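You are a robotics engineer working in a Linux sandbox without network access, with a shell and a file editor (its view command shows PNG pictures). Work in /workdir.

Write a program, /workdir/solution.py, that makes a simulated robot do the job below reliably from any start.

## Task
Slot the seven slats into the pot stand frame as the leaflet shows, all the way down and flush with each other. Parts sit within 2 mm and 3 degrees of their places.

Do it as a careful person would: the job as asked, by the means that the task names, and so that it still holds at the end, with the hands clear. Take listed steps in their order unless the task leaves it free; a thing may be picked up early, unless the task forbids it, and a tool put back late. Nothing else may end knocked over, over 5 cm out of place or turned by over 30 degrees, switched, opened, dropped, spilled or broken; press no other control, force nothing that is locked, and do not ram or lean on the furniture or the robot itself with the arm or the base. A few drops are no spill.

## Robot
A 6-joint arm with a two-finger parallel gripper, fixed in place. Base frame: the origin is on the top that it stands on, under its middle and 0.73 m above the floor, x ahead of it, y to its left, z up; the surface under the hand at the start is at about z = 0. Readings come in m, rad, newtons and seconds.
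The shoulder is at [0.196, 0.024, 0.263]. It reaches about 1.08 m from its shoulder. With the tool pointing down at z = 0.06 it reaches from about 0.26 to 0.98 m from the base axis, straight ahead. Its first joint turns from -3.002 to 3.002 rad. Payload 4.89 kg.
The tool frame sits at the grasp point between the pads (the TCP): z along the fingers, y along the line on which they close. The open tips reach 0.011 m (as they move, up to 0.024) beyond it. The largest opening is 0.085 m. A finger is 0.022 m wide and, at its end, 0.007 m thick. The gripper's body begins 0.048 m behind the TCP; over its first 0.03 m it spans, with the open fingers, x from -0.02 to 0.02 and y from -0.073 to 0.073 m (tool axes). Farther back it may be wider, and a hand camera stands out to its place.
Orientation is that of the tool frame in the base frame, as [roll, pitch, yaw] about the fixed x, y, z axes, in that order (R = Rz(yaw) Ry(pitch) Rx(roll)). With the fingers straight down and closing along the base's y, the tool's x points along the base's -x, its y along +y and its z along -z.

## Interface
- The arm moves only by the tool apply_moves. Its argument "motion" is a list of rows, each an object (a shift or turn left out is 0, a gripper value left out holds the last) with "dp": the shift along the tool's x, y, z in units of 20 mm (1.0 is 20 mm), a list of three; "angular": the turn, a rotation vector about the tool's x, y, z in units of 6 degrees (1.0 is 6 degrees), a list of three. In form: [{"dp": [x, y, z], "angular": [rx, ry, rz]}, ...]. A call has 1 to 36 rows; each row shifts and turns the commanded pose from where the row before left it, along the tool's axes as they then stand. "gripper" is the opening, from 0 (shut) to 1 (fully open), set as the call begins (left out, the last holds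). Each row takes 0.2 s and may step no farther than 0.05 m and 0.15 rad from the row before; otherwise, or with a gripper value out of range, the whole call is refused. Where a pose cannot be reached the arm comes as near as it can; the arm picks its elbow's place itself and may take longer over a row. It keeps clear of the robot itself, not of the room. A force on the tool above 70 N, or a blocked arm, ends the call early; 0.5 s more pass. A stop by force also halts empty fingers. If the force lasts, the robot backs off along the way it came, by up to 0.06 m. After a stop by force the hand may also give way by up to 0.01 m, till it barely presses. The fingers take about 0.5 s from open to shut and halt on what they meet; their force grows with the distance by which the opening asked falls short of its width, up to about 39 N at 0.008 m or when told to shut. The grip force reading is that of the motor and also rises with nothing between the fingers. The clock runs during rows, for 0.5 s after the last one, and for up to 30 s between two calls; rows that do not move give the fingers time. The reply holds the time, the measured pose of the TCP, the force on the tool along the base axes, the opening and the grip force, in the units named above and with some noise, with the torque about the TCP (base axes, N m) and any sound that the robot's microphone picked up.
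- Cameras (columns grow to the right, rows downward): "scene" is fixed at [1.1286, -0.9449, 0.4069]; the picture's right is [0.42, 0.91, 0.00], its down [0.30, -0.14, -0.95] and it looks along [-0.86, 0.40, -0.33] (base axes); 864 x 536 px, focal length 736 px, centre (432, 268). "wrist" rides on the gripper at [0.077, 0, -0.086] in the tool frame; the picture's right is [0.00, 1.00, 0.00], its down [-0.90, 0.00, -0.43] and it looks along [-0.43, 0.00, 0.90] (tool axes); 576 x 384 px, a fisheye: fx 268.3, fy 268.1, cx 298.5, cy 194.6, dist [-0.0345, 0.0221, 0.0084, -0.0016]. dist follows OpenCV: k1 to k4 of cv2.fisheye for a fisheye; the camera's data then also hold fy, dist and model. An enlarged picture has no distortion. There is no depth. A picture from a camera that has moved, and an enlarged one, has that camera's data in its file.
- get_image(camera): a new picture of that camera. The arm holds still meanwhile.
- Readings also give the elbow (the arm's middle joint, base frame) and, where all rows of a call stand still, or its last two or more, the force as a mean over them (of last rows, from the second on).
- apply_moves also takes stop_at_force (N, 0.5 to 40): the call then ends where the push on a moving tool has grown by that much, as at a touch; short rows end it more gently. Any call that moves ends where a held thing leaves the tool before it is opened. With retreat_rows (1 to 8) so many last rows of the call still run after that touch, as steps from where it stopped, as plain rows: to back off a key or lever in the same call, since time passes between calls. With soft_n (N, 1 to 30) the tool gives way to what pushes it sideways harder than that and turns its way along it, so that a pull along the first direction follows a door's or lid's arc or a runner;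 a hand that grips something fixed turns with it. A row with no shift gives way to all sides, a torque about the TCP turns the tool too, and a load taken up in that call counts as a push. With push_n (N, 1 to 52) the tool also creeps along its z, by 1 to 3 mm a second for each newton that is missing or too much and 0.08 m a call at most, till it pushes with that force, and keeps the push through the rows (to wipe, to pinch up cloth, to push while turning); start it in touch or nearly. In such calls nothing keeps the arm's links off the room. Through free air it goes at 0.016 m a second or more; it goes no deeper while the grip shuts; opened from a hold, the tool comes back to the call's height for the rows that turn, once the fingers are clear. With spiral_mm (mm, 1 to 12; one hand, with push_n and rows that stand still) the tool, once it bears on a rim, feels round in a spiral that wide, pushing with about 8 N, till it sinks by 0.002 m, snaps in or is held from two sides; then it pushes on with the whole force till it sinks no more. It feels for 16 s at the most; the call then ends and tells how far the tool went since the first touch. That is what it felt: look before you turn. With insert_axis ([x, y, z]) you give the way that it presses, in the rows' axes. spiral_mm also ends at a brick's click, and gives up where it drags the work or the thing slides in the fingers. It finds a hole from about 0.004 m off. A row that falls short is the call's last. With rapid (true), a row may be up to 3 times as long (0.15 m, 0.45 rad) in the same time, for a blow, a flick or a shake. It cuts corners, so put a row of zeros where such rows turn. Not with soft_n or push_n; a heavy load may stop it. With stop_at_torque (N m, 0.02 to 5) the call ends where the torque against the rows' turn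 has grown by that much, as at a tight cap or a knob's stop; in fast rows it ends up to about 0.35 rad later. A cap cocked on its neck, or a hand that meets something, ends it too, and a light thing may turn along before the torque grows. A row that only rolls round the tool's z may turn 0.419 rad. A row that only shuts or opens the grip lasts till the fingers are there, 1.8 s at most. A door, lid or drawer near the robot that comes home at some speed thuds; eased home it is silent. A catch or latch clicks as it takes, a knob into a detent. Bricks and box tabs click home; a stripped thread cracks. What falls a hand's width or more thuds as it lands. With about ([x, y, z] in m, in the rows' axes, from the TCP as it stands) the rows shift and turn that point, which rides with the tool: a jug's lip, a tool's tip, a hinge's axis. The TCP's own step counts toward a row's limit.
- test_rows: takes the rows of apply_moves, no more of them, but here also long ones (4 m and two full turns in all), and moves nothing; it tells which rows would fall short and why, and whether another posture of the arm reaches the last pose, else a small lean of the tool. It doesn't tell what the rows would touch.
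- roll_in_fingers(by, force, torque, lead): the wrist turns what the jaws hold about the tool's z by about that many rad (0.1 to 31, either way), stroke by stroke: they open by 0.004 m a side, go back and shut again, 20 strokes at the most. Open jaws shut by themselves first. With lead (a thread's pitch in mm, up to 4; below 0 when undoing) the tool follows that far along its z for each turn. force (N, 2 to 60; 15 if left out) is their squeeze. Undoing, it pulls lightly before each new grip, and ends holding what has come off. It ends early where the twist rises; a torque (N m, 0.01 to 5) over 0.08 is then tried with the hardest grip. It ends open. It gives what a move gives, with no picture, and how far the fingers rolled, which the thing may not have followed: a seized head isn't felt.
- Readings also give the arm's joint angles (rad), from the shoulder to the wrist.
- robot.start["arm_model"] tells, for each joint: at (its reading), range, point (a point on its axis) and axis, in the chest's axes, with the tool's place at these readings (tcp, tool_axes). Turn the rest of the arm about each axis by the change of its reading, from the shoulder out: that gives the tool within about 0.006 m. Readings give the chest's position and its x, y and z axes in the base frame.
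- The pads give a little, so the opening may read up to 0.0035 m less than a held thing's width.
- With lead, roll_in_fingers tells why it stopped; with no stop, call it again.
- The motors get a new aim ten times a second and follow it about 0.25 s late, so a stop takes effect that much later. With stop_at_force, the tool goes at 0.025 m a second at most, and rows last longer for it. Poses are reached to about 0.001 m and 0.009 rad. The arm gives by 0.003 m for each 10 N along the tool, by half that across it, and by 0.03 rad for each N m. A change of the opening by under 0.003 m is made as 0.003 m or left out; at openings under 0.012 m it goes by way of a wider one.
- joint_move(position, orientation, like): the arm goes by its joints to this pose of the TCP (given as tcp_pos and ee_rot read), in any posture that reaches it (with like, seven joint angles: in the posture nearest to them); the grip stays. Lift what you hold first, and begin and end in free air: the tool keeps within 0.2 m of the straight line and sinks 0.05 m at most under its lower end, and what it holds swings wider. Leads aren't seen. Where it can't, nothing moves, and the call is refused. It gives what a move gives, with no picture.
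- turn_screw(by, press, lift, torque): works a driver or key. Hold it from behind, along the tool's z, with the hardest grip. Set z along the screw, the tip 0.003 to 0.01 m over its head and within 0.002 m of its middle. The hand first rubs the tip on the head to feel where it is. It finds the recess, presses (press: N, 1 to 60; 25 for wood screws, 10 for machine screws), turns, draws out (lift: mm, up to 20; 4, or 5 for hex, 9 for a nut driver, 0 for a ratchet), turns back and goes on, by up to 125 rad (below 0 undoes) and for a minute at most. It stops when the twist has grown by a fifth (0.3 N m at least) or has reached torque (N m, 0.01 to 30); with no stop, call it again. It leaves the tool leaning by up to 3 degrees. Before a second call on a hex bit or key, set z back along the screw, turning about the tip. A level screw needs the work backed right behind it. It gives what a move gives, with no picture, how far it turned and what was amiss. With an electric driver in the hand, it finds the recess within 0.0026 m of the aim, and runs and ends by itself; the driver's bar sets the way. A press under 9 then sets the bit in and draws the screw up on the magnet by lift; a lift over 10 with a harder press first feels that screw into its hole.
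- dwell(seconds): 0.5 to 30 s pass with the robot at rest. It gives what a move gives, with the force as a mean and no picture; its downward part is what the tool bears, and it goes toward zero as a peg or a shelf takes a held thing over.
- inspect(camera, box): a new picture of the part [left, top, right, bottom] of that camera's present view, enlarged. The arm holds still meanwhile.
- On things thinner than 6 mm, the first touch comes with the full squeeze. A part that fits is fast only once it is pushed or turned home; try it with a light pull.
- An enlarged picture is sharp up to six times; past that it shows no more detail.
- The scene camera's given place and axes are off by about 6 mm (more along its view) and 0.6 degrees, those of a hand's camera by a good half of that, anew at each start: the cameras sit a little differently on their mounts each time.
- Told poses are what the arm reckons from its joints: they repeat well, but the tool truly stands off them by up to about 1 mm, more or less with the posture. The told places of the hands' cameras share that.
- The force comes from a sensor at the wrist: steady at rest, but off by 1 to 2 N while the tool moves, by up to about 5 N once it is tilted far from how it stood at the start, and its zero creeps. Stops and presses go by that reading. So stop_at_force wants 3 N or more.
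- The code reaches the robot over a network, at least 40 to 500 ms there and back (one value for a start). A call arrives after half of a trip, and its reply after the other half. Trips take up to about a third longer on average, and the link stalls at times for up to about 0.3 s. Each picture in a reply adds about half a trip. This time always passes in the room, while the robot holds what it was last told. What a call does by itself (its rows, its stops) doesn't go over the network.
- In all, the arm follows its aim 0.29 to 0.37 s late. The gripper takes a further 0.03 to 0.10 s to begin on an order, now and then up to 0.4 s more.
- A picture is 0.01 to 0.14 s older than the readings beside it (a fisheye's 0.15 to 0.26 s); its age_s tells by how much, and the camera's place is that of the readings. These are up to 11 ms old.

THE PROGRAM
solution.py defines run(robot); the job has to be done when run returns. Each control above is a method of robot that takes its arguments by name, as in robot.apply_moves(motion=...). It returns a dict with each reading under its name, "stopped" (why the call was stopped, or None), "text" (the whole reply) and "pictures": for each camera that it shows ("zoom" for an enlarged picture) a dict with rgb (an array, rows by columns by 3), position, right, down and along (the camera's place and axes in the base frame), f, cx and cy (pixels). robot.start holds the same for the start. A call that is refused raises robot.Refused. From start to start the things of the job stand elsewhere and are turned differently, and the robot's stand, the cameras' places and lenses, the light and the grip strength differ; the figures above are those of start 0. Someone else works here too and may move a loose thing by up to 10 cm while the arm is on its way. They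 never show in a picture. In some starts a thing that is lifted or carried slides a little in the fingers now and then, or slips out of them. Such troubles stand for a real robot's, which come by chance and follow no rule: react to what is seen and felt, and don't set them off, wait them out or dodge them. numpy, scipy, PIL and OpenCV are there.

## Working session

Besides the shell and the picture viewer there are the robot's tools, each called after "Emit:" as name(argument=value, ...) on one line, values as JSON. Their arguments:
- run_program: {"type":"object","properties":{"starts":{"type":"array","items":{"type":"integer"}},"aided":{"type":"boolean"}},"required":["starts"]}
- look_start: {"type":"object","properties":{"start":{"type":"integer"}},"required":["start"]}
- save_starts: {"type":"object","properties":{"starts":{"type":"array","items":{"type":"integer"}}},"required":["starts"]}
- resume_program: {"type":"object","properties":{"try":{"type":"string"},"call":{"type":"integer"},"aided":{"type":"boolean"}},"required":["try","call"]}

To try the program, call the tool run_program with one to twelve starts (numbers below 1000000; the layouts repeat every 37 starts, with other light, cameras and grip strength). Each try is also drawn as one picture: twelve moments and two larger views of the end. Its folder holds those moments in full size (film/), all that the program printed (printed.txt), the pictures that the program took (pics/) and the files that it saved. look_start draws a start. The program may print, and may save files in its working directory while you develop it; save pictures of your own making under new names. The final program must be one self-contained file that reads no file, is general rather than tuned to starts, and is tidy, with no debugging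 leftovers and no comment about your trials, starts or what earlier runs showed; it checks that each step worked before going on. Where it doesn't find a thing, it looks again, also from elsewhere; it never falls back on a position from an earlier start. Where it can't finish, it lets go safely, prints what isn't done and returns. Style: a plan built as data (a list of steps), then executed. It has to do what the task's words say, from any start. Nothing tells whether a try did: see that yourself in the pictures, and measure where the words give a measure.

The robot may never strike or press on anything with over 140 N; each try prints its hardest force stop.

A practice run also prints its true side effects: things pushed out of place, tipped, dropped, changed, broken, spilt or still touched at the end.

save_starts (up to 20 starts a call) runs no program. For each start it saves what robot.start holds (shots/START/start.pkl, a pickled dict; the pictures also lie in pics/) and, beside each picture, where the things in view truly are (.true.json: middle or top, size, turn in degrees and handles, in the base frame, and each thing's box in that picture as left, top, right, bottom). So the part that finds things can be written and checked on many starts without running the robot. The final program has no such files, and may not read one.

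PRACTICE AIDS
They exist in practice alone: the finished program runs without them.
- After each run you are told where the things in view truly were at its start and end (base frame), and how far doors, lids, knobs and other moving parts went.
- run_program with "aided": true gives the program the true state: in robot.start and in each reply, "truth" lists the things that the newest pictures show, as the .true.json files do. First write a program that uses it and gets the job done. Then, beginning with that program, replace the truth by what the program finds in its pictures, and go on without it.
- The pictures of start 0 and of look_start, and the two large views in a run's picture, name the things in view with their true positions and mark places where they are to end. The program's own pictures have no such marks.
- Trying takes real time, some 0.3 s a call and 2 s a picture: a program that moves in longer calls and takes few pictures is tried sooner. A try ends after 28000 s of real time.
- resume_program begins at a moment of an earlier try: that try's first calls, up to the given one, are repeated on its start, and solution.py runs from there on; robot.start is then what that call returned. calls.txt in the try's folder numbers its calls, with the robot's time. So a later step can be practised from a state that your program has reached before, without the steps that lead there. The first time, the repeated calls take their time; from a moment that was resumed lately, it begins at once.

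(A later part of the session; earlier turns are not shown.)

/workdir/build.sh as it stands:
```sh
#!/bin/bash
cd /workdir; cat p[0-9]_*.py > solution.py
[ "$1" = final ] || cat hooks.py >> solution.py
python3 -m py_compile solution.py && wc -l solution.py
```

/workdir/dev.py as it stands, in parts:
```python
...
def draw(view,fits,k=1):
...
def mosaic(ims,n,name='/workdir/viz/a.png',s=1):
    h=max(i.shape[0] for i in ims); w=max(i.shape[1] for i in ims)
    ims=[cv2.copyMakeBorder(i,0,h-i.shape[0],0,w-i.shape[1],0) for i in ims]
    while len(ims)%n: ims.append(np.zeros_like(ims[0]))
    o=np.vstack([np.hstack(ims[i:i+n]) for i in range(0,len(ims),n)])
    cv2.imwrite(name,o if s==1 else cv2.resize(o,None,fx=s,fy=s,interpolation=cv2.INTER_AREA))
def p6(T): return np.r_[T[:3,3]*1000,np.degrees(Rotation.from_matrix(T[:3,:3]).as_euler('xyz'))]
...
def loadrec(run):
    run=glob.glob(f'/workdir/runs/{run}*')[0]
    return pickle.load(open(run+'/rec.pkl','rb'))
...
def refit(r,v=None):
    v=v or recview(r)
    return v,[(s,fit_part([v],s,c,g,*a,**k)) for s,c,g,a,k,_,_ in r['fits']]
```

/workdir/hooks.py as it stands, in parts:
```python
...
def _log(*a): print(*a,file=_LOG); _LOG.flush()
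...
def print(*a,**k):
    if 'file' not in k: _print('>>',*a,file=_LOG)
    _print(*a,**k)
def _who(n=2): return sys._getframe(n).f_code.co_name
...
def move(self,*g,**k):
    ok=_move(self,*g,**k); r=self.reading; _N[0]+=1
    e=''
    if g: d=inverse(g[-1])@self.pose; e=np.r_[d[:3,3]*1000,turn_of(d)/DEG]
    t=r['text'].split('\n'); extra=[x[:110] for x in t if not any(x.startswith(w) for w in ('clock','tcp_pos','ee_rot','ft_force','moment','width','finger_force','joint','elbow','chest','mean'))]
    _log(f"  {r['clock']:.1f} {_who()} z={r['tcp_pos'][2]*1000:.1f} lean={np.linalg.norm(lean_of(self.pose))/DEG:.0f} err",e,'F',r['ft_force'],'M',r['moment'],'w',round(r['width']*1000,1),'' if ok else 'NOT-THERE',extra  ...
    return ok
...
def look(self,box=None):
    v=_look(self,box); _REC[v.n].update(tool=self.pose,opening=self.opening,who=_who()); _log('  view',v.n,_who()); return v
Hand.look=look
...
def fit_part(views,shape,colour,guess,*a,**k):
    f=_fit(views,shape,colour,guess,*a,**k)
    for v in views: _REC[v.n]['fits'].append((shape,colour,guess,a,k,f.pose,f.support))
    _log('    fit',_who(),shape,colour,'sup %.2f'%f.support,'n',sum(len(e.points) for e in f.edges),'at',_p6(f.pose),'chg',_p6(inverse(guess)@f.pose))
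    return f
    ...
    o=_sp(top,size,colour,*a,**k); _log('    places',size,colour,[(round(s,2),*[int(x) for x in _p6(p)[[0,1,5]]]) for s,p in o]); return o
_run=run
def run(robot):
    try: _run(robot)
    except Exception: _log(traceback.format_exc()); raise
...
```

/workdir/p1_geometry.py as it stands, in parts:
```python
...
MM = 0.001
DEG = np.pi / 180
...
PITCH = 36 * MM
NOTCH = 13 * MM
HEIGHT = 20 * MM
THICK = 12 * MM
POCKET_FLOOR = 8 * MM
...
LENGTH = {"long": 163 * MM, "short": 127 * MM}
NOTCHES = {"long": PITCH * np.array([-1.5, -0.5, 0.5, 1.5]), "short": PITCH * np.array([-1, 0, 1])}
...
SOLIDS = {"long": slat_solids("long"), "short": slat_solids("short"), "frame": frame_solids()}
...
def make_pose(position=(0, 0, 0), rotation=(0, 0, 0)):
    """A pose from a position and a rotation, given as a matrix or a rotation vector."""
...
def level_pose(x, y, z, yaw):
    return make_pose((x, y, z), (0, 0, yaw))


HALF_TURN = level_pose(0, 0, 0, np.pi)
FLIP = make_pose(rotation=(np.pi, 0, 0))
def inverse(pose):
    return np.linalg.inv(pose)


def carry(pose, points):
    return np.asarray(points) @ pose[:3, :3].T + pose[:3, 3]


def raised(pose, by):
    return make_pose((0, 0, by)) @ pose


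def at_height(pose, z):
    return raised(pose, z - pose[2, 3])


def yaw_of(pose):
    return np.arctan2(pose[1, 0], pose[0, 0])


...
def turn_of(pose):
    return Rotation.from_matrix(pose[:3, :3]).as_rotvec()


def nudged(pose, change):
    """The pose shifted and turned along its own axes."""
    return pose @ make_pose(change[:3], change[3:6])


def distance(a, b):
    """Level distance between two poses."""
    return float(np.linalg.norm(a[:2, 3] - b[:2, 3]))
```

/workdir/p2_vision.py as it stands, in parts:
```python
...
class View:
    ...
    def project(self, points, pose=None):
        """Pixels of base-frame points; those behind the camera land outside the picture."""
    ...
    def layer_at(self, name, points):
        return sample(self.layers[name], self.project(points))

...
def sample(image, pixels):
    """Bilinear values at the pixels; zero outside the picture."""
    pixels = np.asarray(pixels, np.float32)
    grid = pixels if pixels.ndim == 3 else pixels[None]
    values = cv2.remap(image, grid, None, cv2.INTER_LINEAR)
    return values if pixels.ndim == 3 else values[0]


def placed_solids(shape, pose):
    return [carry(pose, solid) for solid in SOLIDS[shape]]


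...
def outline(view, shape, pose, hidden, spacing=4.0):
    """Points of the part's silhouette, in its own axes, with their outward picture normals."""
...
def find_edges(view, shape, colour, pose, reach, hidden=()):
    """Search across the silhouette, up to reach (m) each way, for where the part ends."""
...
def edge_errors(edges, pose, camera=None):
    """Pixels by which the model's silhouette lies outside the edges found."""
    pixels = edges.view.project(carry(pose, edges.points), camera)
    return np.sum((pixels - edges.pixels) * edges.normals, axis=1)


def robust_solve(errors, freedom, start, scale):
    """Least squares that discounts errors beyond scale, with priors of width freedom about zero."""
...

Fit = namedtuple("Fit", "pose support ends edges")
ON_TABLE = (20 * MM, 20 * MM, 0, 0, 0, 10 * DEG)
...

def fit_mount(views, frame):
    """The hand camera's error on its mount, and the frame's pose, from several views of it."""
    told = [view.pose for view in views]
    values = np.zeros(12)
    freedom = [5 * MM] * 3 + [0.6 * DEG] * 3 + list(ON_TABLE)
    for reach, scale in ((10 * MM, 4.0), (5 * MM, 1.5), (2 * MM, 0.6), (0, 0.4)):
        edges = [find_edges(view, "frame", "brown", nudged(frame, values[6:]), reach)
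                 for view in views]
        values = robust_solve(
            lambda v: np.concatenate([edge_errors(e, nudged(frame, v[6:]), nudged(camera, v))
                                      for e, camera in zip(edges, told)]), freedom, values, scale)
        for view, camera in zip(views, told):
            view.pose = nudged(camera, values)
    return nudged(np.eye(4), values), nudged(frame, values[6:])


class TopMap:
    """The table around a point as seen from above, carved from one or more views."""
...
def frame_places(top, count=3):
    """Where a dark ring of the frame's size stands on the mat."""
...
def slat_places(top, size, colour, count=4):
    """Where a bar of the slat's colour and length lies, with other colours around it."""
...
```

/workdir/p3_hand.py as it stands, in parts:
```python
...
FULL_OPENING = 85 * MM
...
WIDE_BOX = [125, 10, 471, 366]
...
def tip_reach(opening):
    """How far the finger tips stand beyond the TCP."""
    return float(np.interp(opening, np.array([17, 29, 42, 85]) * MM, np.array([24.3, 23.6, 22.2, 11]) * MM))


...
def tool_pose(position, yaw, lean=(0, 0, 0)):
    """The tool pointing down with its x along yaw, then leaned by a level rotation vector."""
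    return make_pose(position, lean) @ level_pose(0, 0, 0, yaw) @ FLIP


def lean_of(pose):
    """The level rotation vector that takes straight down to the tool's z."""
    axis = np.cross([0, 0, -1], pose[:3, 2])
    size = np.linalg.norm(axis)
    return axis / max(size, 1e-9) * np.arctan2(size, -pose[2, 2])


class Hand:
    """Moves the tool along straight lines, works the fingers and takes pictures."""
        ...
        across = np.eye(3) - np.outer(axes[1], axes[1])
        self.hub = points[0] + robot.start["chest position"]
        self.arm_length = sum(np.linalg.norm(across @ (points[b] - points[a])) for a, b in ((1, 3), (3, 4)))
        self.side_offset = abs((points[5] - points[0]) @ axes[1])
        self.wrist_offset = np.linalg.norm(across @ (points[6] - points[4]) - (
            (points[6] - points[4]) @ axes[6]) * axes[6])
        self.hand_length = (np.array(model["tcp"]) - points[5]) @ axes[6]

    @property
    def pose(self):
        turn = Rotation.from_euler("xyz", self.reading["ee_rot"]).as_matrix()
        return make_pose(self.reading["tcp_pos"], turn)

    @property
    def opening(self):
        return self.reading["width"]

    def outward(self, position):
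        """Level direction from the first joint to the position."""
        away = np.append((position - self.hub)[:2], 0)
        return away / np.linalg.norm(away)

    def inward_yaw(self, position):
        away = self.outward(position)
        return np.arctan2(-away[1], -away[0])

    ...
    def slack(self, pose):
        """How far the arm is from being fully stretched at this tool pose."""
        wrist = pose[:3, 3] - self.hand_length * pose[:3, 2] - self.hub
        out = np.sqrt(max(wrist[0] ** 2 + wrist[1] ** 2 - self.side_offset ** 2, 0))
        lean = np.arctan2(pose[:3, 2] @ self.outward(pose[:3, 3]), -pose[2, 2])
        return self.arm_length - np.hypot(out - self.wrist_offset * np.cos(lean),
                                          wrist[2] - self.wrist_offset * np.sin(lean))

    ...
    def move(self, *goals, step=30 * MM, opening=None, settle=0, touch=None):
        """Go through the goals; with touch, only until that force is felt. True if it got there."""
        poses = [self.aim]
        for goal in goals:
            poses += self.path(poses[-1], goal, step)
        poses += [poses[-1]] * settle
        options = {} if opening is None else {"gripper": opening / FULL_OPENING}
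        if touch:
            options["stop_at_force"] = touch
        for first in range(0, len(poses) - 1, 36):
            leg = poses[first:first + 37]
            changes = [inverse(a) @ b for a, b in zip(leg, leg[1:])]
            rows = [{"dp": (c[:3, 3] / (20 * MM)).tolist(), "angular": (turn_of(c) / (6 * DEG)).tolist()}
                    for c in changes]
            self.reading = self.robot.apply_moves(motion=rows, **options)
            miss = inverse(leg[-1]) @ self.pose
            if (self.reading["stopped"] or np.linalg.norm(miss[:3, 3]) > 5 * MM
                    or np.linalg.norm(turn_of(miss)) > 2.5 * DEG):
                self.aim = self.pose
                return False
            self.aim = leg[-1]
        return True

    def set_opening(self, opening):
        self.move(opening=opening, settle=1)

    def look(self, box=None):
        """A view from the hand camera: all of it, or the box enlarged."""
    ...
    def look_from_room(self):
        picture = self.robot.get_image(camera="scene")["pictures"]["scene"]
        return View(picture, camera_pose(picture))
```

View /workdir/viz/a.png

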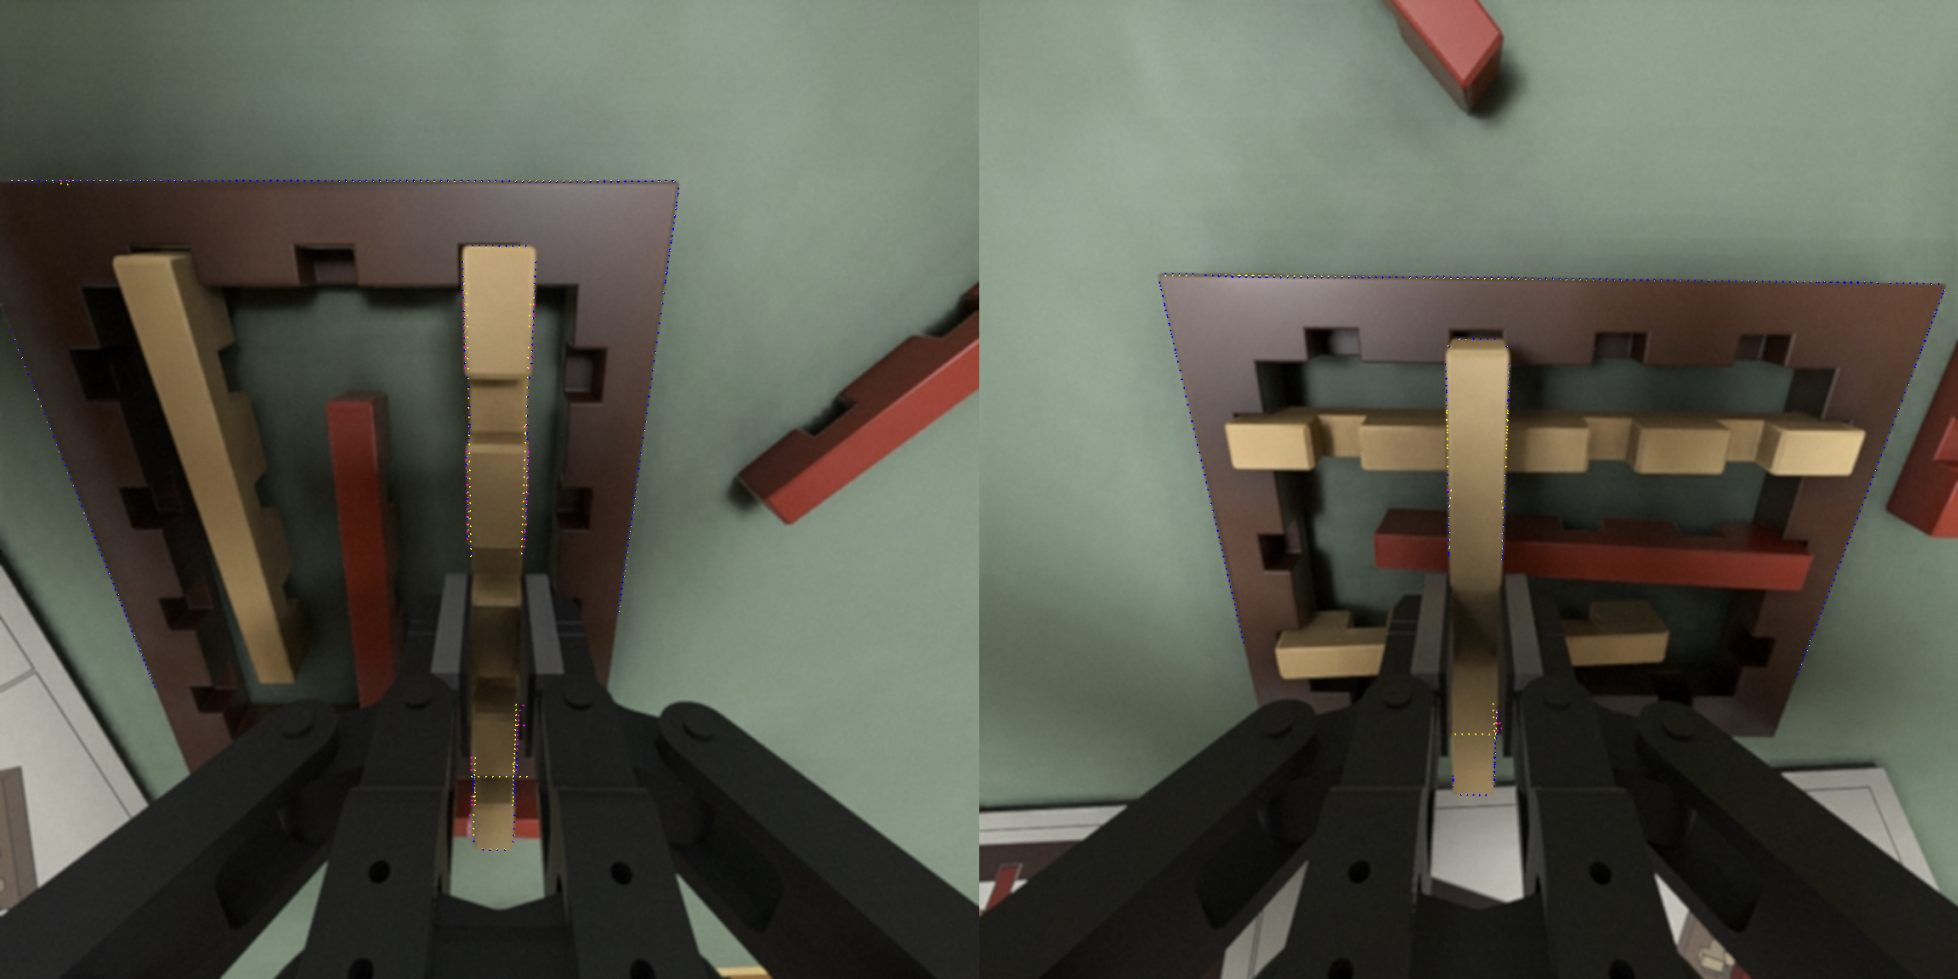

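```bash
cd /workdir && python3 - <<'EOF'
s=open('p2_vision.py').read()
old=s[s.index('Fit = namedtuple'):s.index('def fit_mount')]
new='''class Fit(namedtuple("Fit", "pose support weakest edges")):
    """A part's pose, with the share of its visible silhouette that agrees with the pictures:
    in all (support) and on the worst of its four sides (weakest)."""

    @property
    def sound(self):
        return self.support > 0.55 and self.weakest > 0.3


ON_TABLE = (20 * MM, 20 * MM, MM, 0, 0, 10 * DEG)
SWELL = 0.3


def side_counts(shape, points):
    """How many of a part's points lie on each of its four sides."""
    end = np.vstack(SOLIDS[shape])[:, 0].max() - 1.3 * MM
    x, y = points[:, :2].T
    return np.bincount(np.where(np.abs(x) > end, x > 0, 2 + (y > 0)), minlength=4)


def fit_part(views, shape, colour, guess, freedom=ON_TABLE, reach=6 * MM, hidden=()):
    """Move the part's model from the guess until its silhouette lies on the pictures' edges.

    Blur may swell the silhouette by a fraction of a pixel, which is solved for as well.
    """
    change = np.zeros(7)
    for share, scale in ((1, 3.0), (0.7, 1.5), (0.35, 0.8), (0, 0.5), (0, 0.4)):
        edges = [find_edges(view, shape, colour, nudged(guess, change), reach * share, hidden)
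                 for view in views]
        if sum(len(e.points) for e in edges) < 12:
            return Fit(guess, 0.0, 0.0, edges)
        change = robust_solve(
            lambda c: np.concatenate([edge_errors(e, nudged(guess, c)) for e in edges]) + c[6],
            [*freedom, SWELL], change, scale)
    pose = nudged(guess, change)
    agreeing = sum(side_counts(shape, e.points[np.abs(edge_errors(e, pose) + change[6]) < 1.3])
                   for e in edges)
    visible = sum(side_counts(shape, outline(view, shape, pose, hidden)[0]) for view in views)
    shares = np.where(visible > 2, agreeing / np.maximum(visible, 1), 1)
    return Fit(pose, agreeing.sum() / max(visible.sum(), 1), shares.min(), edges)


'''
s=s.replace(old,new)
open('p2_vision.py','w').write(s)

s=open('p3_hand.py').read()
old=s[s.index("            miss = inverse(leg[-1]) @ self.pose"):s.index("    def set_opening")]
new='''            if self.reading["stopped"] or not close(leg[-1], self.pose, 8 * MM, 2.5 * DEG):
                nearest = min(leg, key=lambda pose: np.linalg.norm(pose[:3, 3] - self.pose[:3, 3]))
                on_course = close(nearest, self.pose, step + 8 * MM, DEG)
                self.aim = make_pose(self.pose[:3, 3], (nearest if on_course else self.pose)[:3, :3])
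                return False
            self.aim = leg[-1]
        return True

    def trim(self, goal):
        """Make up for what the measured pose still lacks of the goal."""
        self.move(self.aim @ inverse(self.pose) @ goal, settle=2)

'''
s=s.replace(old,new)
s=s.replace('''    def outward(self''','''    @property
    def holding(self):
        return abs(self.opening - THICK) < 2 * MM

    def outward(self''')
open('p3_hand.py','w').write(s)

s=open('p1_geometry.py').read()
s=s.replace('''def distance(a, b):''','''def close(a, b, shift, turn):
    """Whether two poses differ by less than that shift and turn."""
    change = inverse(a) @ b
    return np.linalg.norm(change[:3, 3]) < shift and np.linalg.norm(turn_of(change)) < turn


def distance(a, b):''')
open('p1_geometry.py','w').write(s)

s=open('hooks.py').read()
s=s.replace("'sup %.2f'%f.support","'sup %.2f/%.2f'%(f.support,f.weakest)")
s=s.replace('''_run=run
def run(robot):
    try: _run(robot)''','''class _Spy:
    def __init__(s,r): s.r=r; s.start=r.start; s.Refused=r.Refused; s.last={}; s.calls=0
    def __getattr__(s,n):
        f=getattr(s.r,n)
        def g(**k):
            o=f(**k); s.calls+=1; _CALL[0]=s.calls
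            if n in('inspect','get_image'):
                _TRUTH[0]=o.get('truth')
                for t in (o.get('truth') or []):
                    if 'slat' in t['name'] or 'frame' in t['name']:
                        key=(t['name'],tuple(t['centre']),t['yaw'],t['tilt'])
                        if key not in s.last: _log('      TRUE',t['name'],[round(x*1000) for x in t['centre']],t['yaw'],t['tilt'],t['foot_top_z'])
                        s.last[key]=1
            return o
        return g
_CALL=[0]; _TRUTH=[None]
_run=run
def run(robot):
    try: _run(_Spy(robot))''')
s=s.replace('''f"  {r['clock']:.1f} {_who()}''','''f"  #{_CALL[0]} {r['clock']:.1f} {_who()}''')
s=s.replace("who=_who()); _log('  view'","who=_who(),truth=_TRUTH[0]); _log('  view'")
s=s.replace("extra=[x[:110] for","extra=[x[:60] for")
open('hooks.py','w').write(s)
EOF
cat > p4_job.py <<'EOF'
# ------------------------------------------------------------------ the job

class Trouble(Exception):
    """A step did not work out."""


Seat = namedtuple("Seat", "size colour offset")

HIGH = 0.34
SURVEY = 0.24
CARRY = 0.09
HOVER = 44 * MM
BITE = {"long": 12 * MM, "short": 7.5 * MM}
ENTRY = {"long": 12 * MM, "short": 20 * MM}
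TIP = tip_reach(THICK)
IN_HAND = (6 * MM, 0.6 * MM, 1.5 * MM, 0.3 * DEG, 3 * DEG, 0.4 * DEG)


def seat_pose(frame, seat):
    if seat.size == "long":
        return frame @ level_pose(0, seat.offset, POCKET_FLOOR, 0)
    return frame @ level_pose(seat.offset, 0, POCKET_FLOOR, np.pi / 2)


def same_way(pose, other):
    """The part's pose, turned end for end if need be, to point as the other does."""
    return pose if pose[:3, 0] @ other[:3, 0] > 0 else pose @ HALF_TURN


class Job:
    def __init__(self, robot):
        self.hand = Hand(robot)
        self.frame = None
        self.table = None
        self.visited = []
        self.filled = []

    # ---- getting about

    def facing(self, position, twist=0.0):
        position = np.asarray(position, float)
        return tool_pose(position, self.hand.inward_yaw(position) + twist)

    def over_frame(self, height, twist, shift=(0, 0)):
        return self.facing([*(self.frame[:2, 3] + shift), height], twist)

    def reaching(self, point, axis, back):
        """The most upright tool pose in reach, back from the point, whose jaws lie along axis."""
        hand = self.hand
        out = hand.outward(point)
        axis = -axis if axis @ out > 0 else axis
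        for lean in np.arange(0, 41) * DEG:
            z = out * np.sin(lean) - np.array([0, 0, np.cos(lean)])
            y = np.cross(z, axis)
            y /= np.linalg.norm(y)
            pose = make_pose(point - back * z, np.column_stack([np.cross(y, z), y, z]))
            if hand.slack(pose) > 3 * MM:
                return pose
        raise Trouble("a slat lies out of reach")

    def rise(self, height=CARRY):
        if self.hand.aim[2, 3] < height:
            self.hand.move(at_height(self.hand.aim, height), step=15 * MM)

    def travel(self, goal, **options):
        """Turn over the frame, where there is room, then go straight to the goal."""
        hand = self.hand
        self.rise()
        middle = self.over_frame(max(CARRY, goal[2, 3]), 0)[:3, 3]
        if not hand.move(tool_pose(middle, yaw_of(hand.aim)), tool_pose(middle, yaw_of(goal)), goal, **options):
            raise Trouble("the arm was held up on its way")

    # ---- finding things

    def seated_solids(self):
        return [solid for seat in self.filled for solid in placed_solids(seat.size, seat_pose(self.frame, seat))]

    def spot_frame(self, position, height):
        """Look down at the position from that height; True if the frame stands about there."""
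        hand = self.hand
        radius = np.clip(np.linalg.norm((position - hand.hub)[:2]), 0.45, 0.82)
        hand.move(self.facing([*(hand.hub + radius * hand.outward(position))[:2], height]), settle=3)
        view = hand.look()
        score, guess = frame_places(TopMap([view], hand.aim[:2, 3], 0.45, 3 * MM, (3 * MM, 17 * MM)), 1)[0]
        fit = fit_part([view], "frame", "brown", guess, (20 * MM, 20 * MM, 5 * MM, 0, 0, 10 * DEG), 8 * MM)
        if score > 0.3 and fit.sound:
            self.frame = at_height(fit.pose, HEIGHT / 2)
        return score > 0.3 and fit.sound

    def find_frame(self):
        hand = self.hand
        if self.frame is not None:
            self.rise(SURVEY)
            if self.spot_frame(self.frame[:3, 3], SURVEY):
                return
        self.rise(HIGH)
        room = TopMap([hand.look_from_room()], hand.hub, 1.1, 5 * MM, (3 * MM, 17 * MM))
        if not any(self.spot_frame(place[:3, 3], HIGH) for _, place in frame_places(room)):
            raise Trouble("the frame was not found")

    def calibrate(self):
        """Learn how the hand camera sits on its mount from views of the frame from all sides."""
        hand = self.hand
        views = []
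        for height, twist, shift, box in (
                (SURVEY, 0, (0, 0), None), (SURVEY, 115, (0, 0), None), (0.12, 115, (0, 0), WIDE_BOX),
                (0.14, 0, (0.04, 0), WIDE_BOX), (0.14, 0, (-0.04, 0), WIDE_BOX),
                (0.12, -115, (0, 0), WIDE_BOX), (SURVEY, -115, (0, 0), None)):
            hand.move(self.over_frame(height, twist * DEG, shift), settle=3)
            views.append(hand.look(box))
        error, frame = fit_mount(views, self.frame)
        fits = [fit_part([view], "frame", "brown", frame, reach=2 * MM) for view in views]
        if not all(fit.sound and close(fit.pose, frame, 2 * MM, DEG) for fit in fits):
            raise Trouble("the views of the frame disagree")
        hand.mount, self.frame = hand.mount @ error, frame
        self.map_table([view for view in views if view.fisheye is not None])

    def map_table(self, views):
        self.table = TopMap(views, self.frame[:2, 3], 0.46, 2 * MM)
        self.visited = []

    def survey(self):
        views = []
        self.rise(SURVEY)
        for twist in (-115, 0, 115):
            self.hand.move(self.over_frame(SURVEY, twist * DEG), settle=3)
            views.append(self.hand.look())
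        self.map_table(views)

    def loose_places(self, top, seat):
        """Likely places of such a slat outside the filled seats: the clearest, then the nearest first."""
        taken = self.visited + [seat_pose(self.frame, other) for other in self.filled]
        places = [(score, place) for score, place in slat_places(top, seat.size, seat.colour, 6)
                  if score > 0.5 and all(distance(place, other) > 15 * MM for other in taken)]
        hub = make_pose(self.hand.hub)
        return [place for _, place in sorted(places, key=lambda p: distance(p[1], hub) - 2 * p[0])]

    def look_closely(self, seat, guess):
        """The pose of such a slat at or near the guess, or None."""
        hand = self.hand
        side = guess[:3, 1] * -np.sign(guess[:3, 1] @ hand.outward(guess[:3, 3]))
        self.travel(self.reaching(guess[:3, 3] + 0.03 * side + [0, 0, 0.10], guess[:3, 0], 0),
                    opening=FULL_OPENING, settle=3)
        view = hand.look(WIDE_BOX)
        places = self.loose_places(TopMap([view], guess[:2, 3], 0.2, 2 * MM), seat)
        for place in sorted(places, key=lambda p: distance(p, guess))[:3]:
            fit = fit_part([view], seat.size, seat.colour, place)
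            if fit.sound:
                return at_height(fit.pose, HEIGHT / 2)
        return None

    def find_slat(self, seat):
        for fresh in (False, True):
            if fresh:
                self.survey()
            for guess in self.loose_places(self.table, seat)[:2]:
                slat = self.look_closely(seat, guess)
                self.visited.append(guess if slat is None else slat)
                if slat is not None:
                    return slat
        raise Trouble("no such slat was found")

    # ---- handling a slat

    def grasp_for(self, seat, slat):
        """The tool pose and opening that take the slat by its middle."""
        height = HEIGHT - BITE[seat.size]
        grasp = self.reaching(np.append(slat[:2, 3], height), slat[:3, 0], TIP)
        opening = 21 * MM + 10 * MM * np.sin(np.linalg.norm(lean_of(grasp)))
        height = max(height, 1.5 * MM + (opening / 2 + 7 * MM) * abs(grasp[2, 1]) + 11 * MM * abs(grasp[2, 0]))
        return self.reaching(np.append(slat[:2, 3], height), slat[:3, 0], TIP), opening

    def pick(self, seat, slat):
        """Take the slat and lift it. Gives its pose in the tool's axes."""
        hand = self.hand
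        grasp, opening = self.grasp_for(seat, slat)
        hand.move(nudged(grasp, [0, 0, -25 * MM, 0, 0, 0]), opening=opening, settle=3, touch=8)
        fit = fit_part([hand.look(WIDE_BOX)], seat.size, seat.colour, slat, reach=3 * MM)
        if not (fit.sound and close(fit.pose, slat, 4 * MM, 3 * DEG)):
            raise Trouble("the slat is no longer where it was")
        slat = at_height(fit.pose, HEIGHT / 2)
        grasp, _ = self.grasp_for(seat, slat)
        hand.move(hand.aim @ inverse(hand.pose) @ grasp, step=4 * MM, touch=5)
        if not close(hand.pose, grasp, 3 * MM, 2 * DEG):
            raise Trouble("the fingers met something beside the slat")
        hand.set_opening(0)
        if not hand.holding:
            raise Trouble("the fingers missed the slat")
        held = inverse(hand.pose) @ same_way(slat, grasp)
        self.rise()
        return make_pose(held[:3, 3] * [1, 0, 1], (0, -np.arctan2(held[2, 0], held[0, 0]), 0)) @ FLIP

    def sight_seat(self, seat, grip):
        """Hover over the seat and measure both it and the held slat. Gives the seat and the grip."""
        hand = self.hand
        slat = at_height(seat_pose(self.frame, seat), HOVER)
        goal = min((pose @ inverse(grip) for pose in (slat, slat @ HALF_TURN)), key=lambda p: abs(hand.twist(p)))
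        if distance(goal, hand.aim) > 10 * MM:
            self.travel(at_height(goal, CARRY))
        hand.move(goal, step=5 * MM, touch=5, settle=3)
        if not hand.holding:
            raise Trouble("the slat slipped out of the fingers")
        view = hand.look(WIDE_BOX)
        held = fit_part([view], seat.size, seat.colour, hand.pose @ grip, IN_HAND)
        if not held.sound:
            raise Trouble("the slat has shifted in the fingers")
        frame = fit_part([view], "frame", "brown", self.frame,
                         hidden=self.seated_solids() + placed_solids(seat.size, held.pose))
        if not frame.sound:
            raise Trouble("the frame is no longer where it was")
        self.frame = at_height(frame.pose, HEIGHT / 2)
        return same_way(seat_pose(frame.pose, seat), held.pose), inverse(hand.pose) @ held.pose

    def line_up(self, seat, target, grip):
        """Bring the slat's lower ends as near to the target as the arm's smallest steps allow."""
        hand = self.hand
        ends = np.array([[-1, 0, 0], [1, 0, 0]]) * LENGTH[seat.size] / 2 - [0, 0, HEIGHT / 2]
        hand.move(hand.aim @ inverse(hand.pose) @ target @ inverse(grip), step=4 * MM, touch=5, settle=2)
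        for allowed, jog in zip(np.linspace(0.35, 0.75, 8) * MM, itertools.cycle((0, 0.4 * MM, -0.4 * MM))):
            along, across, _ = np.abs(carry(inverse(target) @ hand.pose @ grip, ends) - ends).max(axis=0)
            print("miss", (carry(inverse(target) @ hand.pose @ grip, ends) - ends).ravel() / MM)
            if across < allowed and along < allowed + 0.4 * MM:
                return
            hand.trim(target @ make_pose((jog, 0, 0)) @ inverse(grip))

    def insert(self, seat, grip):
        """Lower the held slat into its pockets, as deep as the fingers can follow, and let go."""
        hand = self.hand
        left = BITE["short"] + MM if seat.size == "short" else 0
        for aside in np.array([0, 0, 0.6, -0.6, 1.1, -1.1]) * MM:
            home, grip = self.sight_seat(seat, grip)
            self.line_up(seat, raised(home, ENTRY[seat.size] + 3 * MM) @ make_pose((0, aside, 0)), grip)
            goal = raised(home, left) @ inverse(grip)
            if seat.size == "short":
                goal = at_height(goal, max(goal[2, 3], home[2, 3] + HEIGHT / 2 + TIP))
            hand.move(raised(hand.aim, goal[2, 3] - hand.pose[2, 3]), step=MM, touch=4, settle=1)
            above = (hand.pose @ grip)[2, 3] - home[2, 3]
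            print("above", above / MM)
            if not hand.holding:
                return
            if above < max(left + 2 * MM, 5 * MM):
                hand.set_opening(19 * MM)
                return
            hand.move(raised(hand.aim, HOVER - home[2, 3] - above), step=3 * MM)
        raise Trouble("the slat does not go into its pockets")

    def press(self, seat, force):
        """Press on the seat's middle with shut fingers. Gives how far the slat stands proud."""
        hand = self.hand
        top = seat_pose(self.frame, seat)[:3, 3] + [0, 0, HEIGHT / 2]
        goal = tool_pose(top + [0, 0, tip_reach(0)], yaw_of(hand.aim))
        self.rise(goal[2, 3] + 18 * MM)
        hand.move(raised(goal, 18 * MM), opening=0, settle=2)
        hand.move(raised(goal, -10 * MM), step=1.5 * MM, touch=force)
        proud = hand.pose[2, 3] - goal[2, 3]
        print("proud", proud / MM)
        self.rise()
        return proud

    def seen_in_seat(self, view, seat):
        top = np.array([[x, 0, HEIGHT / 2] for x in np.linspace(-0.47, 0.47, 40) * LENGTH[seat.size]])
        if seat.size == "long":
            top = top[np.abs(top[:, :1] - NOTCHES["long"]).min(axis=1) > NOTCH / 2 + 2 * MM]
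        points = carry(seat_pose(self.frame, seat), top)
        clear = sample(view.clear, view.project(points)) > 0.5
        share = view.layer_at(seat.colour, points[clear]).mean() if clear.any() else 0
        print("seen", seat, share, clear.mean())
        return share > 0.7

    def place(self, seat):
        grip = self.pick(seat, self.find_slat(seat))
        self.insert(seat, grip)
        if abs(self.press(seat, 12)) > 1.5 * MM:
            raise Trouble("the slat is not all the way down")
        self.hand.move(opening=FULL_OPENING, settle=4)
        if not self.seen_in_seat(self.hand.look(WIDE_BOX), seat):
            raise Trouble("the slat is not in its seat")
        self.filled.append(seat)

    def finish(self):
        self.hand.move(self.over_frame(0.14, self.hand.twist(self.hand.aim)), opening=FULL_OPENING, settle=3)
        view = self.hand.look(WIDE_BOX)
        for seat in self.filled:
            self.seen_in_seat(view, seat)

    def recover(self):
        hand = self.hand
        if hand.holding:
            hand.look(WIDE_BOX)
            self.robot_scene()
            raise SystemError("still holding")
        self.rise(0.12)
        hand.move(opening=FULL_OPENING, settle=4)
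        hand.look(WIDE_BOX)
        self.robot_scene()
        self.find_frame()
        self.survey()

    def robot_scene(self):
        view = self.hand.look_from_room()
        c = view.project(self.hand.pose[:3, 3][None] * [1, 1, 0.5])[0]
        self.hand.robot.inspect(camera="scene", box=[int(np.clip(v, 0, m)) for v, m in zip((c[0] - 150, c[1] - 100, c[0] + 150, c[1] + 100), (864, 536, 864, 536))])


PLAN = [
    (Job.find_frame,),
    (Job.calibrate,),
    (Job.place, Seat("long", "red", 0)),
    (Job.place, Seat("long", "pale", PITCH)),
    (Job.place, Seat("long", "pale", -PITCH)),
    (Job.place, Seat("short", "pale", PITCH / 2)),
    (Job.place, Seat("short", "pale", -PITCH / 2)),
    (Job.place, Seat("short", "red", 1.5 * PITCH)),
    (Job.place, Seat("short", "red", -1.5 * PITCH)),
    (Job.finish,),
]


def run(robot):
    job = Job(robot)
    for action, *arguments in PLAN:
        for attempt in range(3):
            try:
                action(job, *arguments)
                break
            except Trouble as trouble:
                print("TROUBLE", action.__name__, arguments, trouble)
                try:
                    job.recover()
                except SystemError:
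                    return
        else:
            return
EOF
./build.sh
```

```text
980 solution.py
```

Emit:
run_program(starts=[0], aided=true)

```text
start 0: the program ran to its end; ended at 353 s after 127 calls; force stops 0; side effects: none; picture: runs/010_start0/film.png
truly, at the start (base frame, m): pot stand frame middle [0.314, -0.728, 0.01], turned 131.0 degrees; long pale slat middle [0.449, -0.855, 0.01], turned -141.0 degrees; long red slat middle [0.463, -0.767, 0.01], turned -141.0 degrees; long pale slat middle [0.5, -0.878, 0.01], turned -136.0 degrees; short red slat middle [0.205, -0.599, 0.01], turned 34.0 degrees; short pale slat middle [0.172, -0.481, 0.01], turned 140.0 degrees; short pale slat middle [0.278, -0.401, 0.01], turned -51.0 degrees; short red slat middle [0.394, -0.578, 0.01], turned 87.0 degrees; yellow network plug middle [0.099, -0.458, 0.007], turned -135.0 degrees; blue network plug middle [0.181, -0.362, 0.007], turned -135.0 degrees; pot stand leaflet middle [0.115, -0.842, 0.133], turned 136.0 degrees; black round plug middle [0.075, -0.316, 0.007], turned -135.0 degrees
truly, at the end (base frame, m): pot stand frame middle [0.314, -0.728, 0.01], turned 131.0 degrees; long pale slat middle [0.449, -0.855, 0.01], turned -141.0 degrees; long red slat middle [0.315, -0.729, 0.018], turned -49.0 degrees; long pale slat middle [0.5, -0.878, 0.01], turned -136.0 degrees; short red slat middle [0.205, -0.599, 0.01], turned 34.0 degrees; short pale slat middle [0.172, -0.481, 0.01], turned 140.0 degrees; short pale slat middle [0.278, -0.401, 0.01], turned -51.0 degrees; short red slat middle [0.394, -0.578, 0.01], turned 87.0 degrees; pot stand leaflet middle [0.115, -0.842, 0.133], turned 136.0 degrees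; yellow network plug middle [0.099, -0.458, 0.007], turned -135.0 degrees
TROUBLE place [Seat(size='long', colour='red', offset=0)] the slat is no longer where it was
miss [-0.04  0.01  0.96 -0.04  0.03  0.48]
above 0.8157552691591026
proud -0.3000000000000086
seen Seat(size='long', colour='red', offset=0) 1.0 1.0
TROUBLE place [Seat(size='long', colour='pale', offset=0.036000000000000004)] the slat is no longer where it was
TROUBLE place [Seat(size='long', colour='pale', offset=0.036000000000000004)] the slat is no longer where it was
TROUBLE place [Seat(size='long', colour='pale', offset=0.036000000000000004)] the slat is no longer where it was
```

```bash
cd /workdir; grep -v "^  #" runs/010_start0/log.txt | cut -c1-220 | head -90
cat > show.py <<'EOF'
from dev import *
R=loadrec(sys.argv[1]); ims=[]
k=float(os.environ.get('K',1.5))
for n in map(int,sys.argv[2:]):
    v,f=refit(R[n]); ims.append(draw(v,f,k))
    for (s,x),o in zip(f,R[n]['fits']): print(n,s,'%.2f %.2f'%(x.support,x.weakest),p6(inverse(o[2])@x.pose),p6(x.pose))
mosaic(ims,int(os.environ.get('N',2)))
EOF
python3 show.py 010 9 10
```

```text
      TRUE pot stand frame [314, -728, 10] 131.0 0 [0.0, 0.02]
      TRUE long pale slat [449, -855, 10] -141.0 0 [0.0, 0.02]
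      TRUE long red slat [463, -767, 10] -141.0 0 [0.0, 0.02]
      TRUE long pale slat [500, -878, 10] -136.0 0 [0.0, 0.02]
      TRUE short red slat [205, -599, 10] 34.0 0 [0.0, 0.02]
      TRUE short pale slat [172, -481, 10] 140.0 0 [0.0, 0.02]
      TRUE short pale slat [278, -401, 10] -51.0 0 [0.0, 0.02]
      TRUE short red slat [394, -578, 10] 87.0 0 [0.0, 0.02]
  view 1 spot_frame
    fit spot_frame frame brown sup 1.00/1.00 n 117 at [ 315.11 -728.51   10.98    0.      0.    130.57] chg [ 0.37 -0.62  0.98  0.    0.   -1.43]
  view 2 calibrate
  view 3 calibrate
  view 4 calibrate
  view 5 calibrate
  view 6 calibrate
  view 7 calibrate
  view 8 calibrate
  mount [-1.65 -0.77  1.78 -0.05 -0.   -0.25] frame [ 313.77 -729.02   10.07    0.      0.    130.76]
    fit calibrate frame brown sup 0.99/0.98 n 157 at [ 313.37 -728.84    9.88    0.      0.    130.71] chg [ 0.4   0.19 -0.19  0.    0.   -0.04]
    fit calibrate frame brown sup 0.99/0.97 n 156 at [ 313.69 -729.25    9.95    0.      0.    130.65] chg [-0.12  0.21 -0.12  0.    0.   -0.11]
    fit calibrate frame brown sup 1.00/1.00 n 261 at [ 313.72 -728.96   10.31    0.      0.    130.72] chg [ 0.07  0.    0.25  0.    0.   -0.03]
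    fit calibrate frame brown sup 0.99/0.98 n 289 at [ 313.88 -729.05   10.11    0.      0.    130.74] chg [-0.09 -0.06  0.04  0.    0.   -0.02]
    fit calibrate frame brown sup 1.00/1.00 n 249 at [ 313.65 -729.     10.17    0.      0.    130.8 ] chg [0.09 0.08 0.1  0.   0.   0.04]
    fit calibrate frame brown sup 0.99/0.99 n 301 at [ 313.98 -728.99   10.23    0.      0.    130.76] chg [-0.12 -0.18  0.17  0.    0.    0.  ]
    fit calibrate frame brown sup 1.00/1.00 n 157 at [ 313.64 -729.05   10.33    0.      0.    130.78] chg [0.07 0.12 0.26 0.   0.   0.03]
    places long red [(0.98, 465, -767, 39), (0.71, 211, -587, 36), (0.71, 187, -605, 36), (0.71, 395, -589, 88), (0.71, 395, -559, 88), (0.61, 491, -745, 44)]
  view 9 look_closely
    places long red [(1.0, 459, -771, 39), (0.64, 473, -759, 36), (0.62, 433, -795, 36), (0.6, 489, -747, 44), (0.5, 419, -807, 44), (0.48, 507, -739, 31)]
    fit look_closely long red sup 0.91/0.50 n 150 at [ 463.84 -768.14    9.99    0.      0.     39.2 ] chg [ 4.96 -0.41 -0.01  0.    0.   -0.8 ]
      TRUE long red slat [513, -751, 10] -141.0 0 [0.0, 0.02]
  view 10 pick
    fit pick long red sup 0.00/0.00 n 0 at [ 463.84 -768.14   10.      0.      0.     39.2 ] chg [-0. -0.  0.  0.  0. -0.]
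>> TROUBLE place [Seat(size='long', colour='red', offset=0)] the slat is no longer where it was
  view 11 recover
  view 13 spot_frame
    fit spot_frame frame brown sup 1.00/1.00 n 157 at [ 313.92 -729.05    9.72    0.      0.    130.82] chg [ 2.11 -2.09 -0.28  0.    0.   -1.18]
  view 14 survey
  view 15 survey
  view 16 survey
    places long red [(0.98, 513, -751, 39), (0.71, 395, -589, 88), (0.71, 211, -587, 36), (0.71, 187, -605, 36), (0.71, 395, -559, 88), (0.63, 487, -773, 36)]
  view 17 look_closely
    places long red [(1.0, 509, -755, 39), (0.65, 483, -777, 36), (0.63, 523, -743, 36), (0.61, 537, -731, 44), (0.51, 469, -789, 44), (0.48, 551, -719, 36)]
    fit look_closely long red sup 0.95/0.50 n 153 at [ 513.   -751.31   10.17    0.      0.     39.31] chg [ 4.77  0.89  0.17  0.    0.   -0.69]
  view 18 pick
    fit pick long red sup 0.99/0.98 n 255 at [ 512.63 -750.91   11.2     0.      0.     39.23] chg [-0.03  0.54  1.2   0.    0.   -0.08]
      TRUE long red slat [315, -729, 44] -49.0 0 [0.034, 0.054]
  view 19 sight_seat
    fit sight_seat long red sup 0.78/0.67 n 175 at [ 314.02 -728.97   44.62    0.14    0.17  130.76] chg [0.36 0.25 0.92 0.12 0.17 0.06]
    fit sight_seat frame brown sup 0.99/0.98 n 277 at [ 313.61 -728.67   10.11    0.      0.    130.75] chg [ 0.49 -0.02  0.11  0.    0.   -0.07]
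>> miss [-0.04  0.01  0.96 -0.04  0.03  0.48]
>> above 0.8157552691591026
>> proud -0.3000000000000086
      TRUE long red slat [315, -729, 18] -49.0 0 [0.008, 0.028]
  view 20 place
>> seen Seat(size='long', colour='red', offset=0) 1.0 1.0
    places long pale [(0.98, 449, -857, 39), (0.95, 501, -879, 44), (0.78, 267, -387, 127), (0.78, 279, -403, 127), (0.77, 175, -483, 135), (0.77, 161, -469, 135)]
  view 21 look_closely
    places long pale [(0.77, 271, -397, 127), (0.77, 285, -415, 127), (0.57, 257, -383, 135), (0.56, 299, -429, 135), (0.56, 163, -477, 135), (0.5, 179, -493, 135)]
    fit look_closely long pale sup 0.54/0.00 n 118 at [ 266.14 -389.19    9.77    0.      0.    128.89] chg [ 9.75 -0.29 -0.23  0.    0.    0.89]
    fit look_closely long pale sup 0.36/0.00 n 100 at [ 253.03 -373.05    9.66    0.      0.    128.7 ] chg [10.46 -3.8  -0.34  0.    0.   -7.3 ]
    fit look_closely long pale sup 0.55/0.00 n 113 at [ 287.61 -416.03    9.53    0.      0.    128.79] chg [-1.81 -0.73 -0.47  0.    0.    0.79]
  view 22 look_closely
    places long pale [(0.77, 269, -397, 127), (0.77, 285, -413, 127), (0.58, 257, -383, 135), (0.57, 297, -427, 135), (0.52, 163, -477, 132), (0.52, 183, -499, 132)]
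    fit look_closely long pale sup 0.59/0.00 n 123 at [ 288.01 -416.06    9.55    0.      0.    128.93] chg [-3.66  0.2  -0.45  0.    0.    0.93]
    fit look_closely long pale sup 0.47/0.00 n 109 at [ 291.28 -420.08    9.63    0.      0.    128.92] chg [ 9.62 -0.4  -0.37  0.    0.   -7.08]
    fit look_closely long pale sup 0.62/0.47 n 84 at [ 184.04 -493.64    9.86    0.      0.    139.69] chg [ 3.94 -3.71 -0.14  0.    0.    7.69]
  view 23 pick
    fit pick long pale sup 0.84/0.00 n 213 at [ 185.17 -492.95   10.33    0.      0.    139.99] chg [-0.41 -1.25  0.33  0.    0.    0.3 ]
>> TROUBLE place [Seat(size='long', colour='pale', offset=0.036000000000000004)] the slat is no longer where it was
  view 24 recover
  view 26 spot_frame
    fit spot_frame frame brown sup 1.00/1.00 n 157 at [ 313.5  -728.84    9.73    0.      0.    130.75] chg [ 2.17 -1.81 -0.27  0.    0.   -1.25]
  view 27 survey
  view 28 survey
  view 29 survey
    places long pale [(0.97, 451, -856, 39), (0.96, 501, -880, 48), (0.78, 267, -386, 127), (0.78, 161, -466, 135), (0.78, 279, -400, 127), (0.78, 175, -480, 139)]
  view 30 look_closely
    places long pale [(0.77, 285, -414, 127), (0.77, 271, -396, 127), (0.59, 163, -478, 135), (0.57, 257, -382, 135), (0.56, 299, -426, 135), (0.53, 179, -494, 135)]
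    fit look_closely long pale sup 0.51/0.00 n 121 at [ 266.31 -389.02    9.77    0.      0.    128.87] chg [ 9.36 -0.73 -0.23  0.    0.    0.87]
    fit look_closely long pale sup 0.36/0.00 n 102 at [ 254.24 -374.38    9.65    0.      0.    128.27] chg [ 8.22 -3.82 -0.35  0.    0.   -7.73]
    fit look_closely long pale sup 0.53/0.00 n 116 at [ 287.93 -416.01    9.54    0.      0.    128.82] chg [-2.42 -1.2  -0.46  0.    0.    0.82]
  view 31 look_closely
    places long pale [(0.77, 287, -412, 127), (0.77, 271, -396, 127), (0.57, 257, -382, 135), (0.56, 299, -428, 135), (0.51, 251, -364, 120), (0.5, 305, -446, 120)]
    fit look_closely long pale sup 0.59/0.00 n 122 at [ 288.04 -416.45    9.57    0.      0.    128.8 ] chg [-3.18  1.8  -0.43  0.    0.    0.8 ]
    fit look_closely long pale sup 0.50/0.00 n 109 at [ 289.75 -418.55    9.63    0.      0.    128.8 ] chg [14.16 -0.63 -0.37  0.    0.   -7.2 ]
    fit look_closely long pale sup 0.33/0.00 n 96 at [ 241.54 -358.55    9.67    0.      0.    128.7 ] chg [10.43  5.48 -0.33  0.    0.    8.7 ]
  view 32 survey
  view 33 survey
  view 34 survey
    places long pale [(0.98, 449, -856, 39), (0.95, 501, -880, 48), (0.78, 267, -386, 127), (0.78, 161, -466, 135), (0.78, 279, -402, 127), (0.78, 173, -480, 135)]
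9 long 0.91 0.50 [ 4.96 -0.41 -0.01  0.    0.   -0.8 ] [ 463.84 -768.14    9.99    0.      0.     39.2 ]
10 long 0.00 0.00 [-0. -0.  0.  0.  0. -0.] [ 463.84 -768.14   10.      0.      0.     39.2 ]
```

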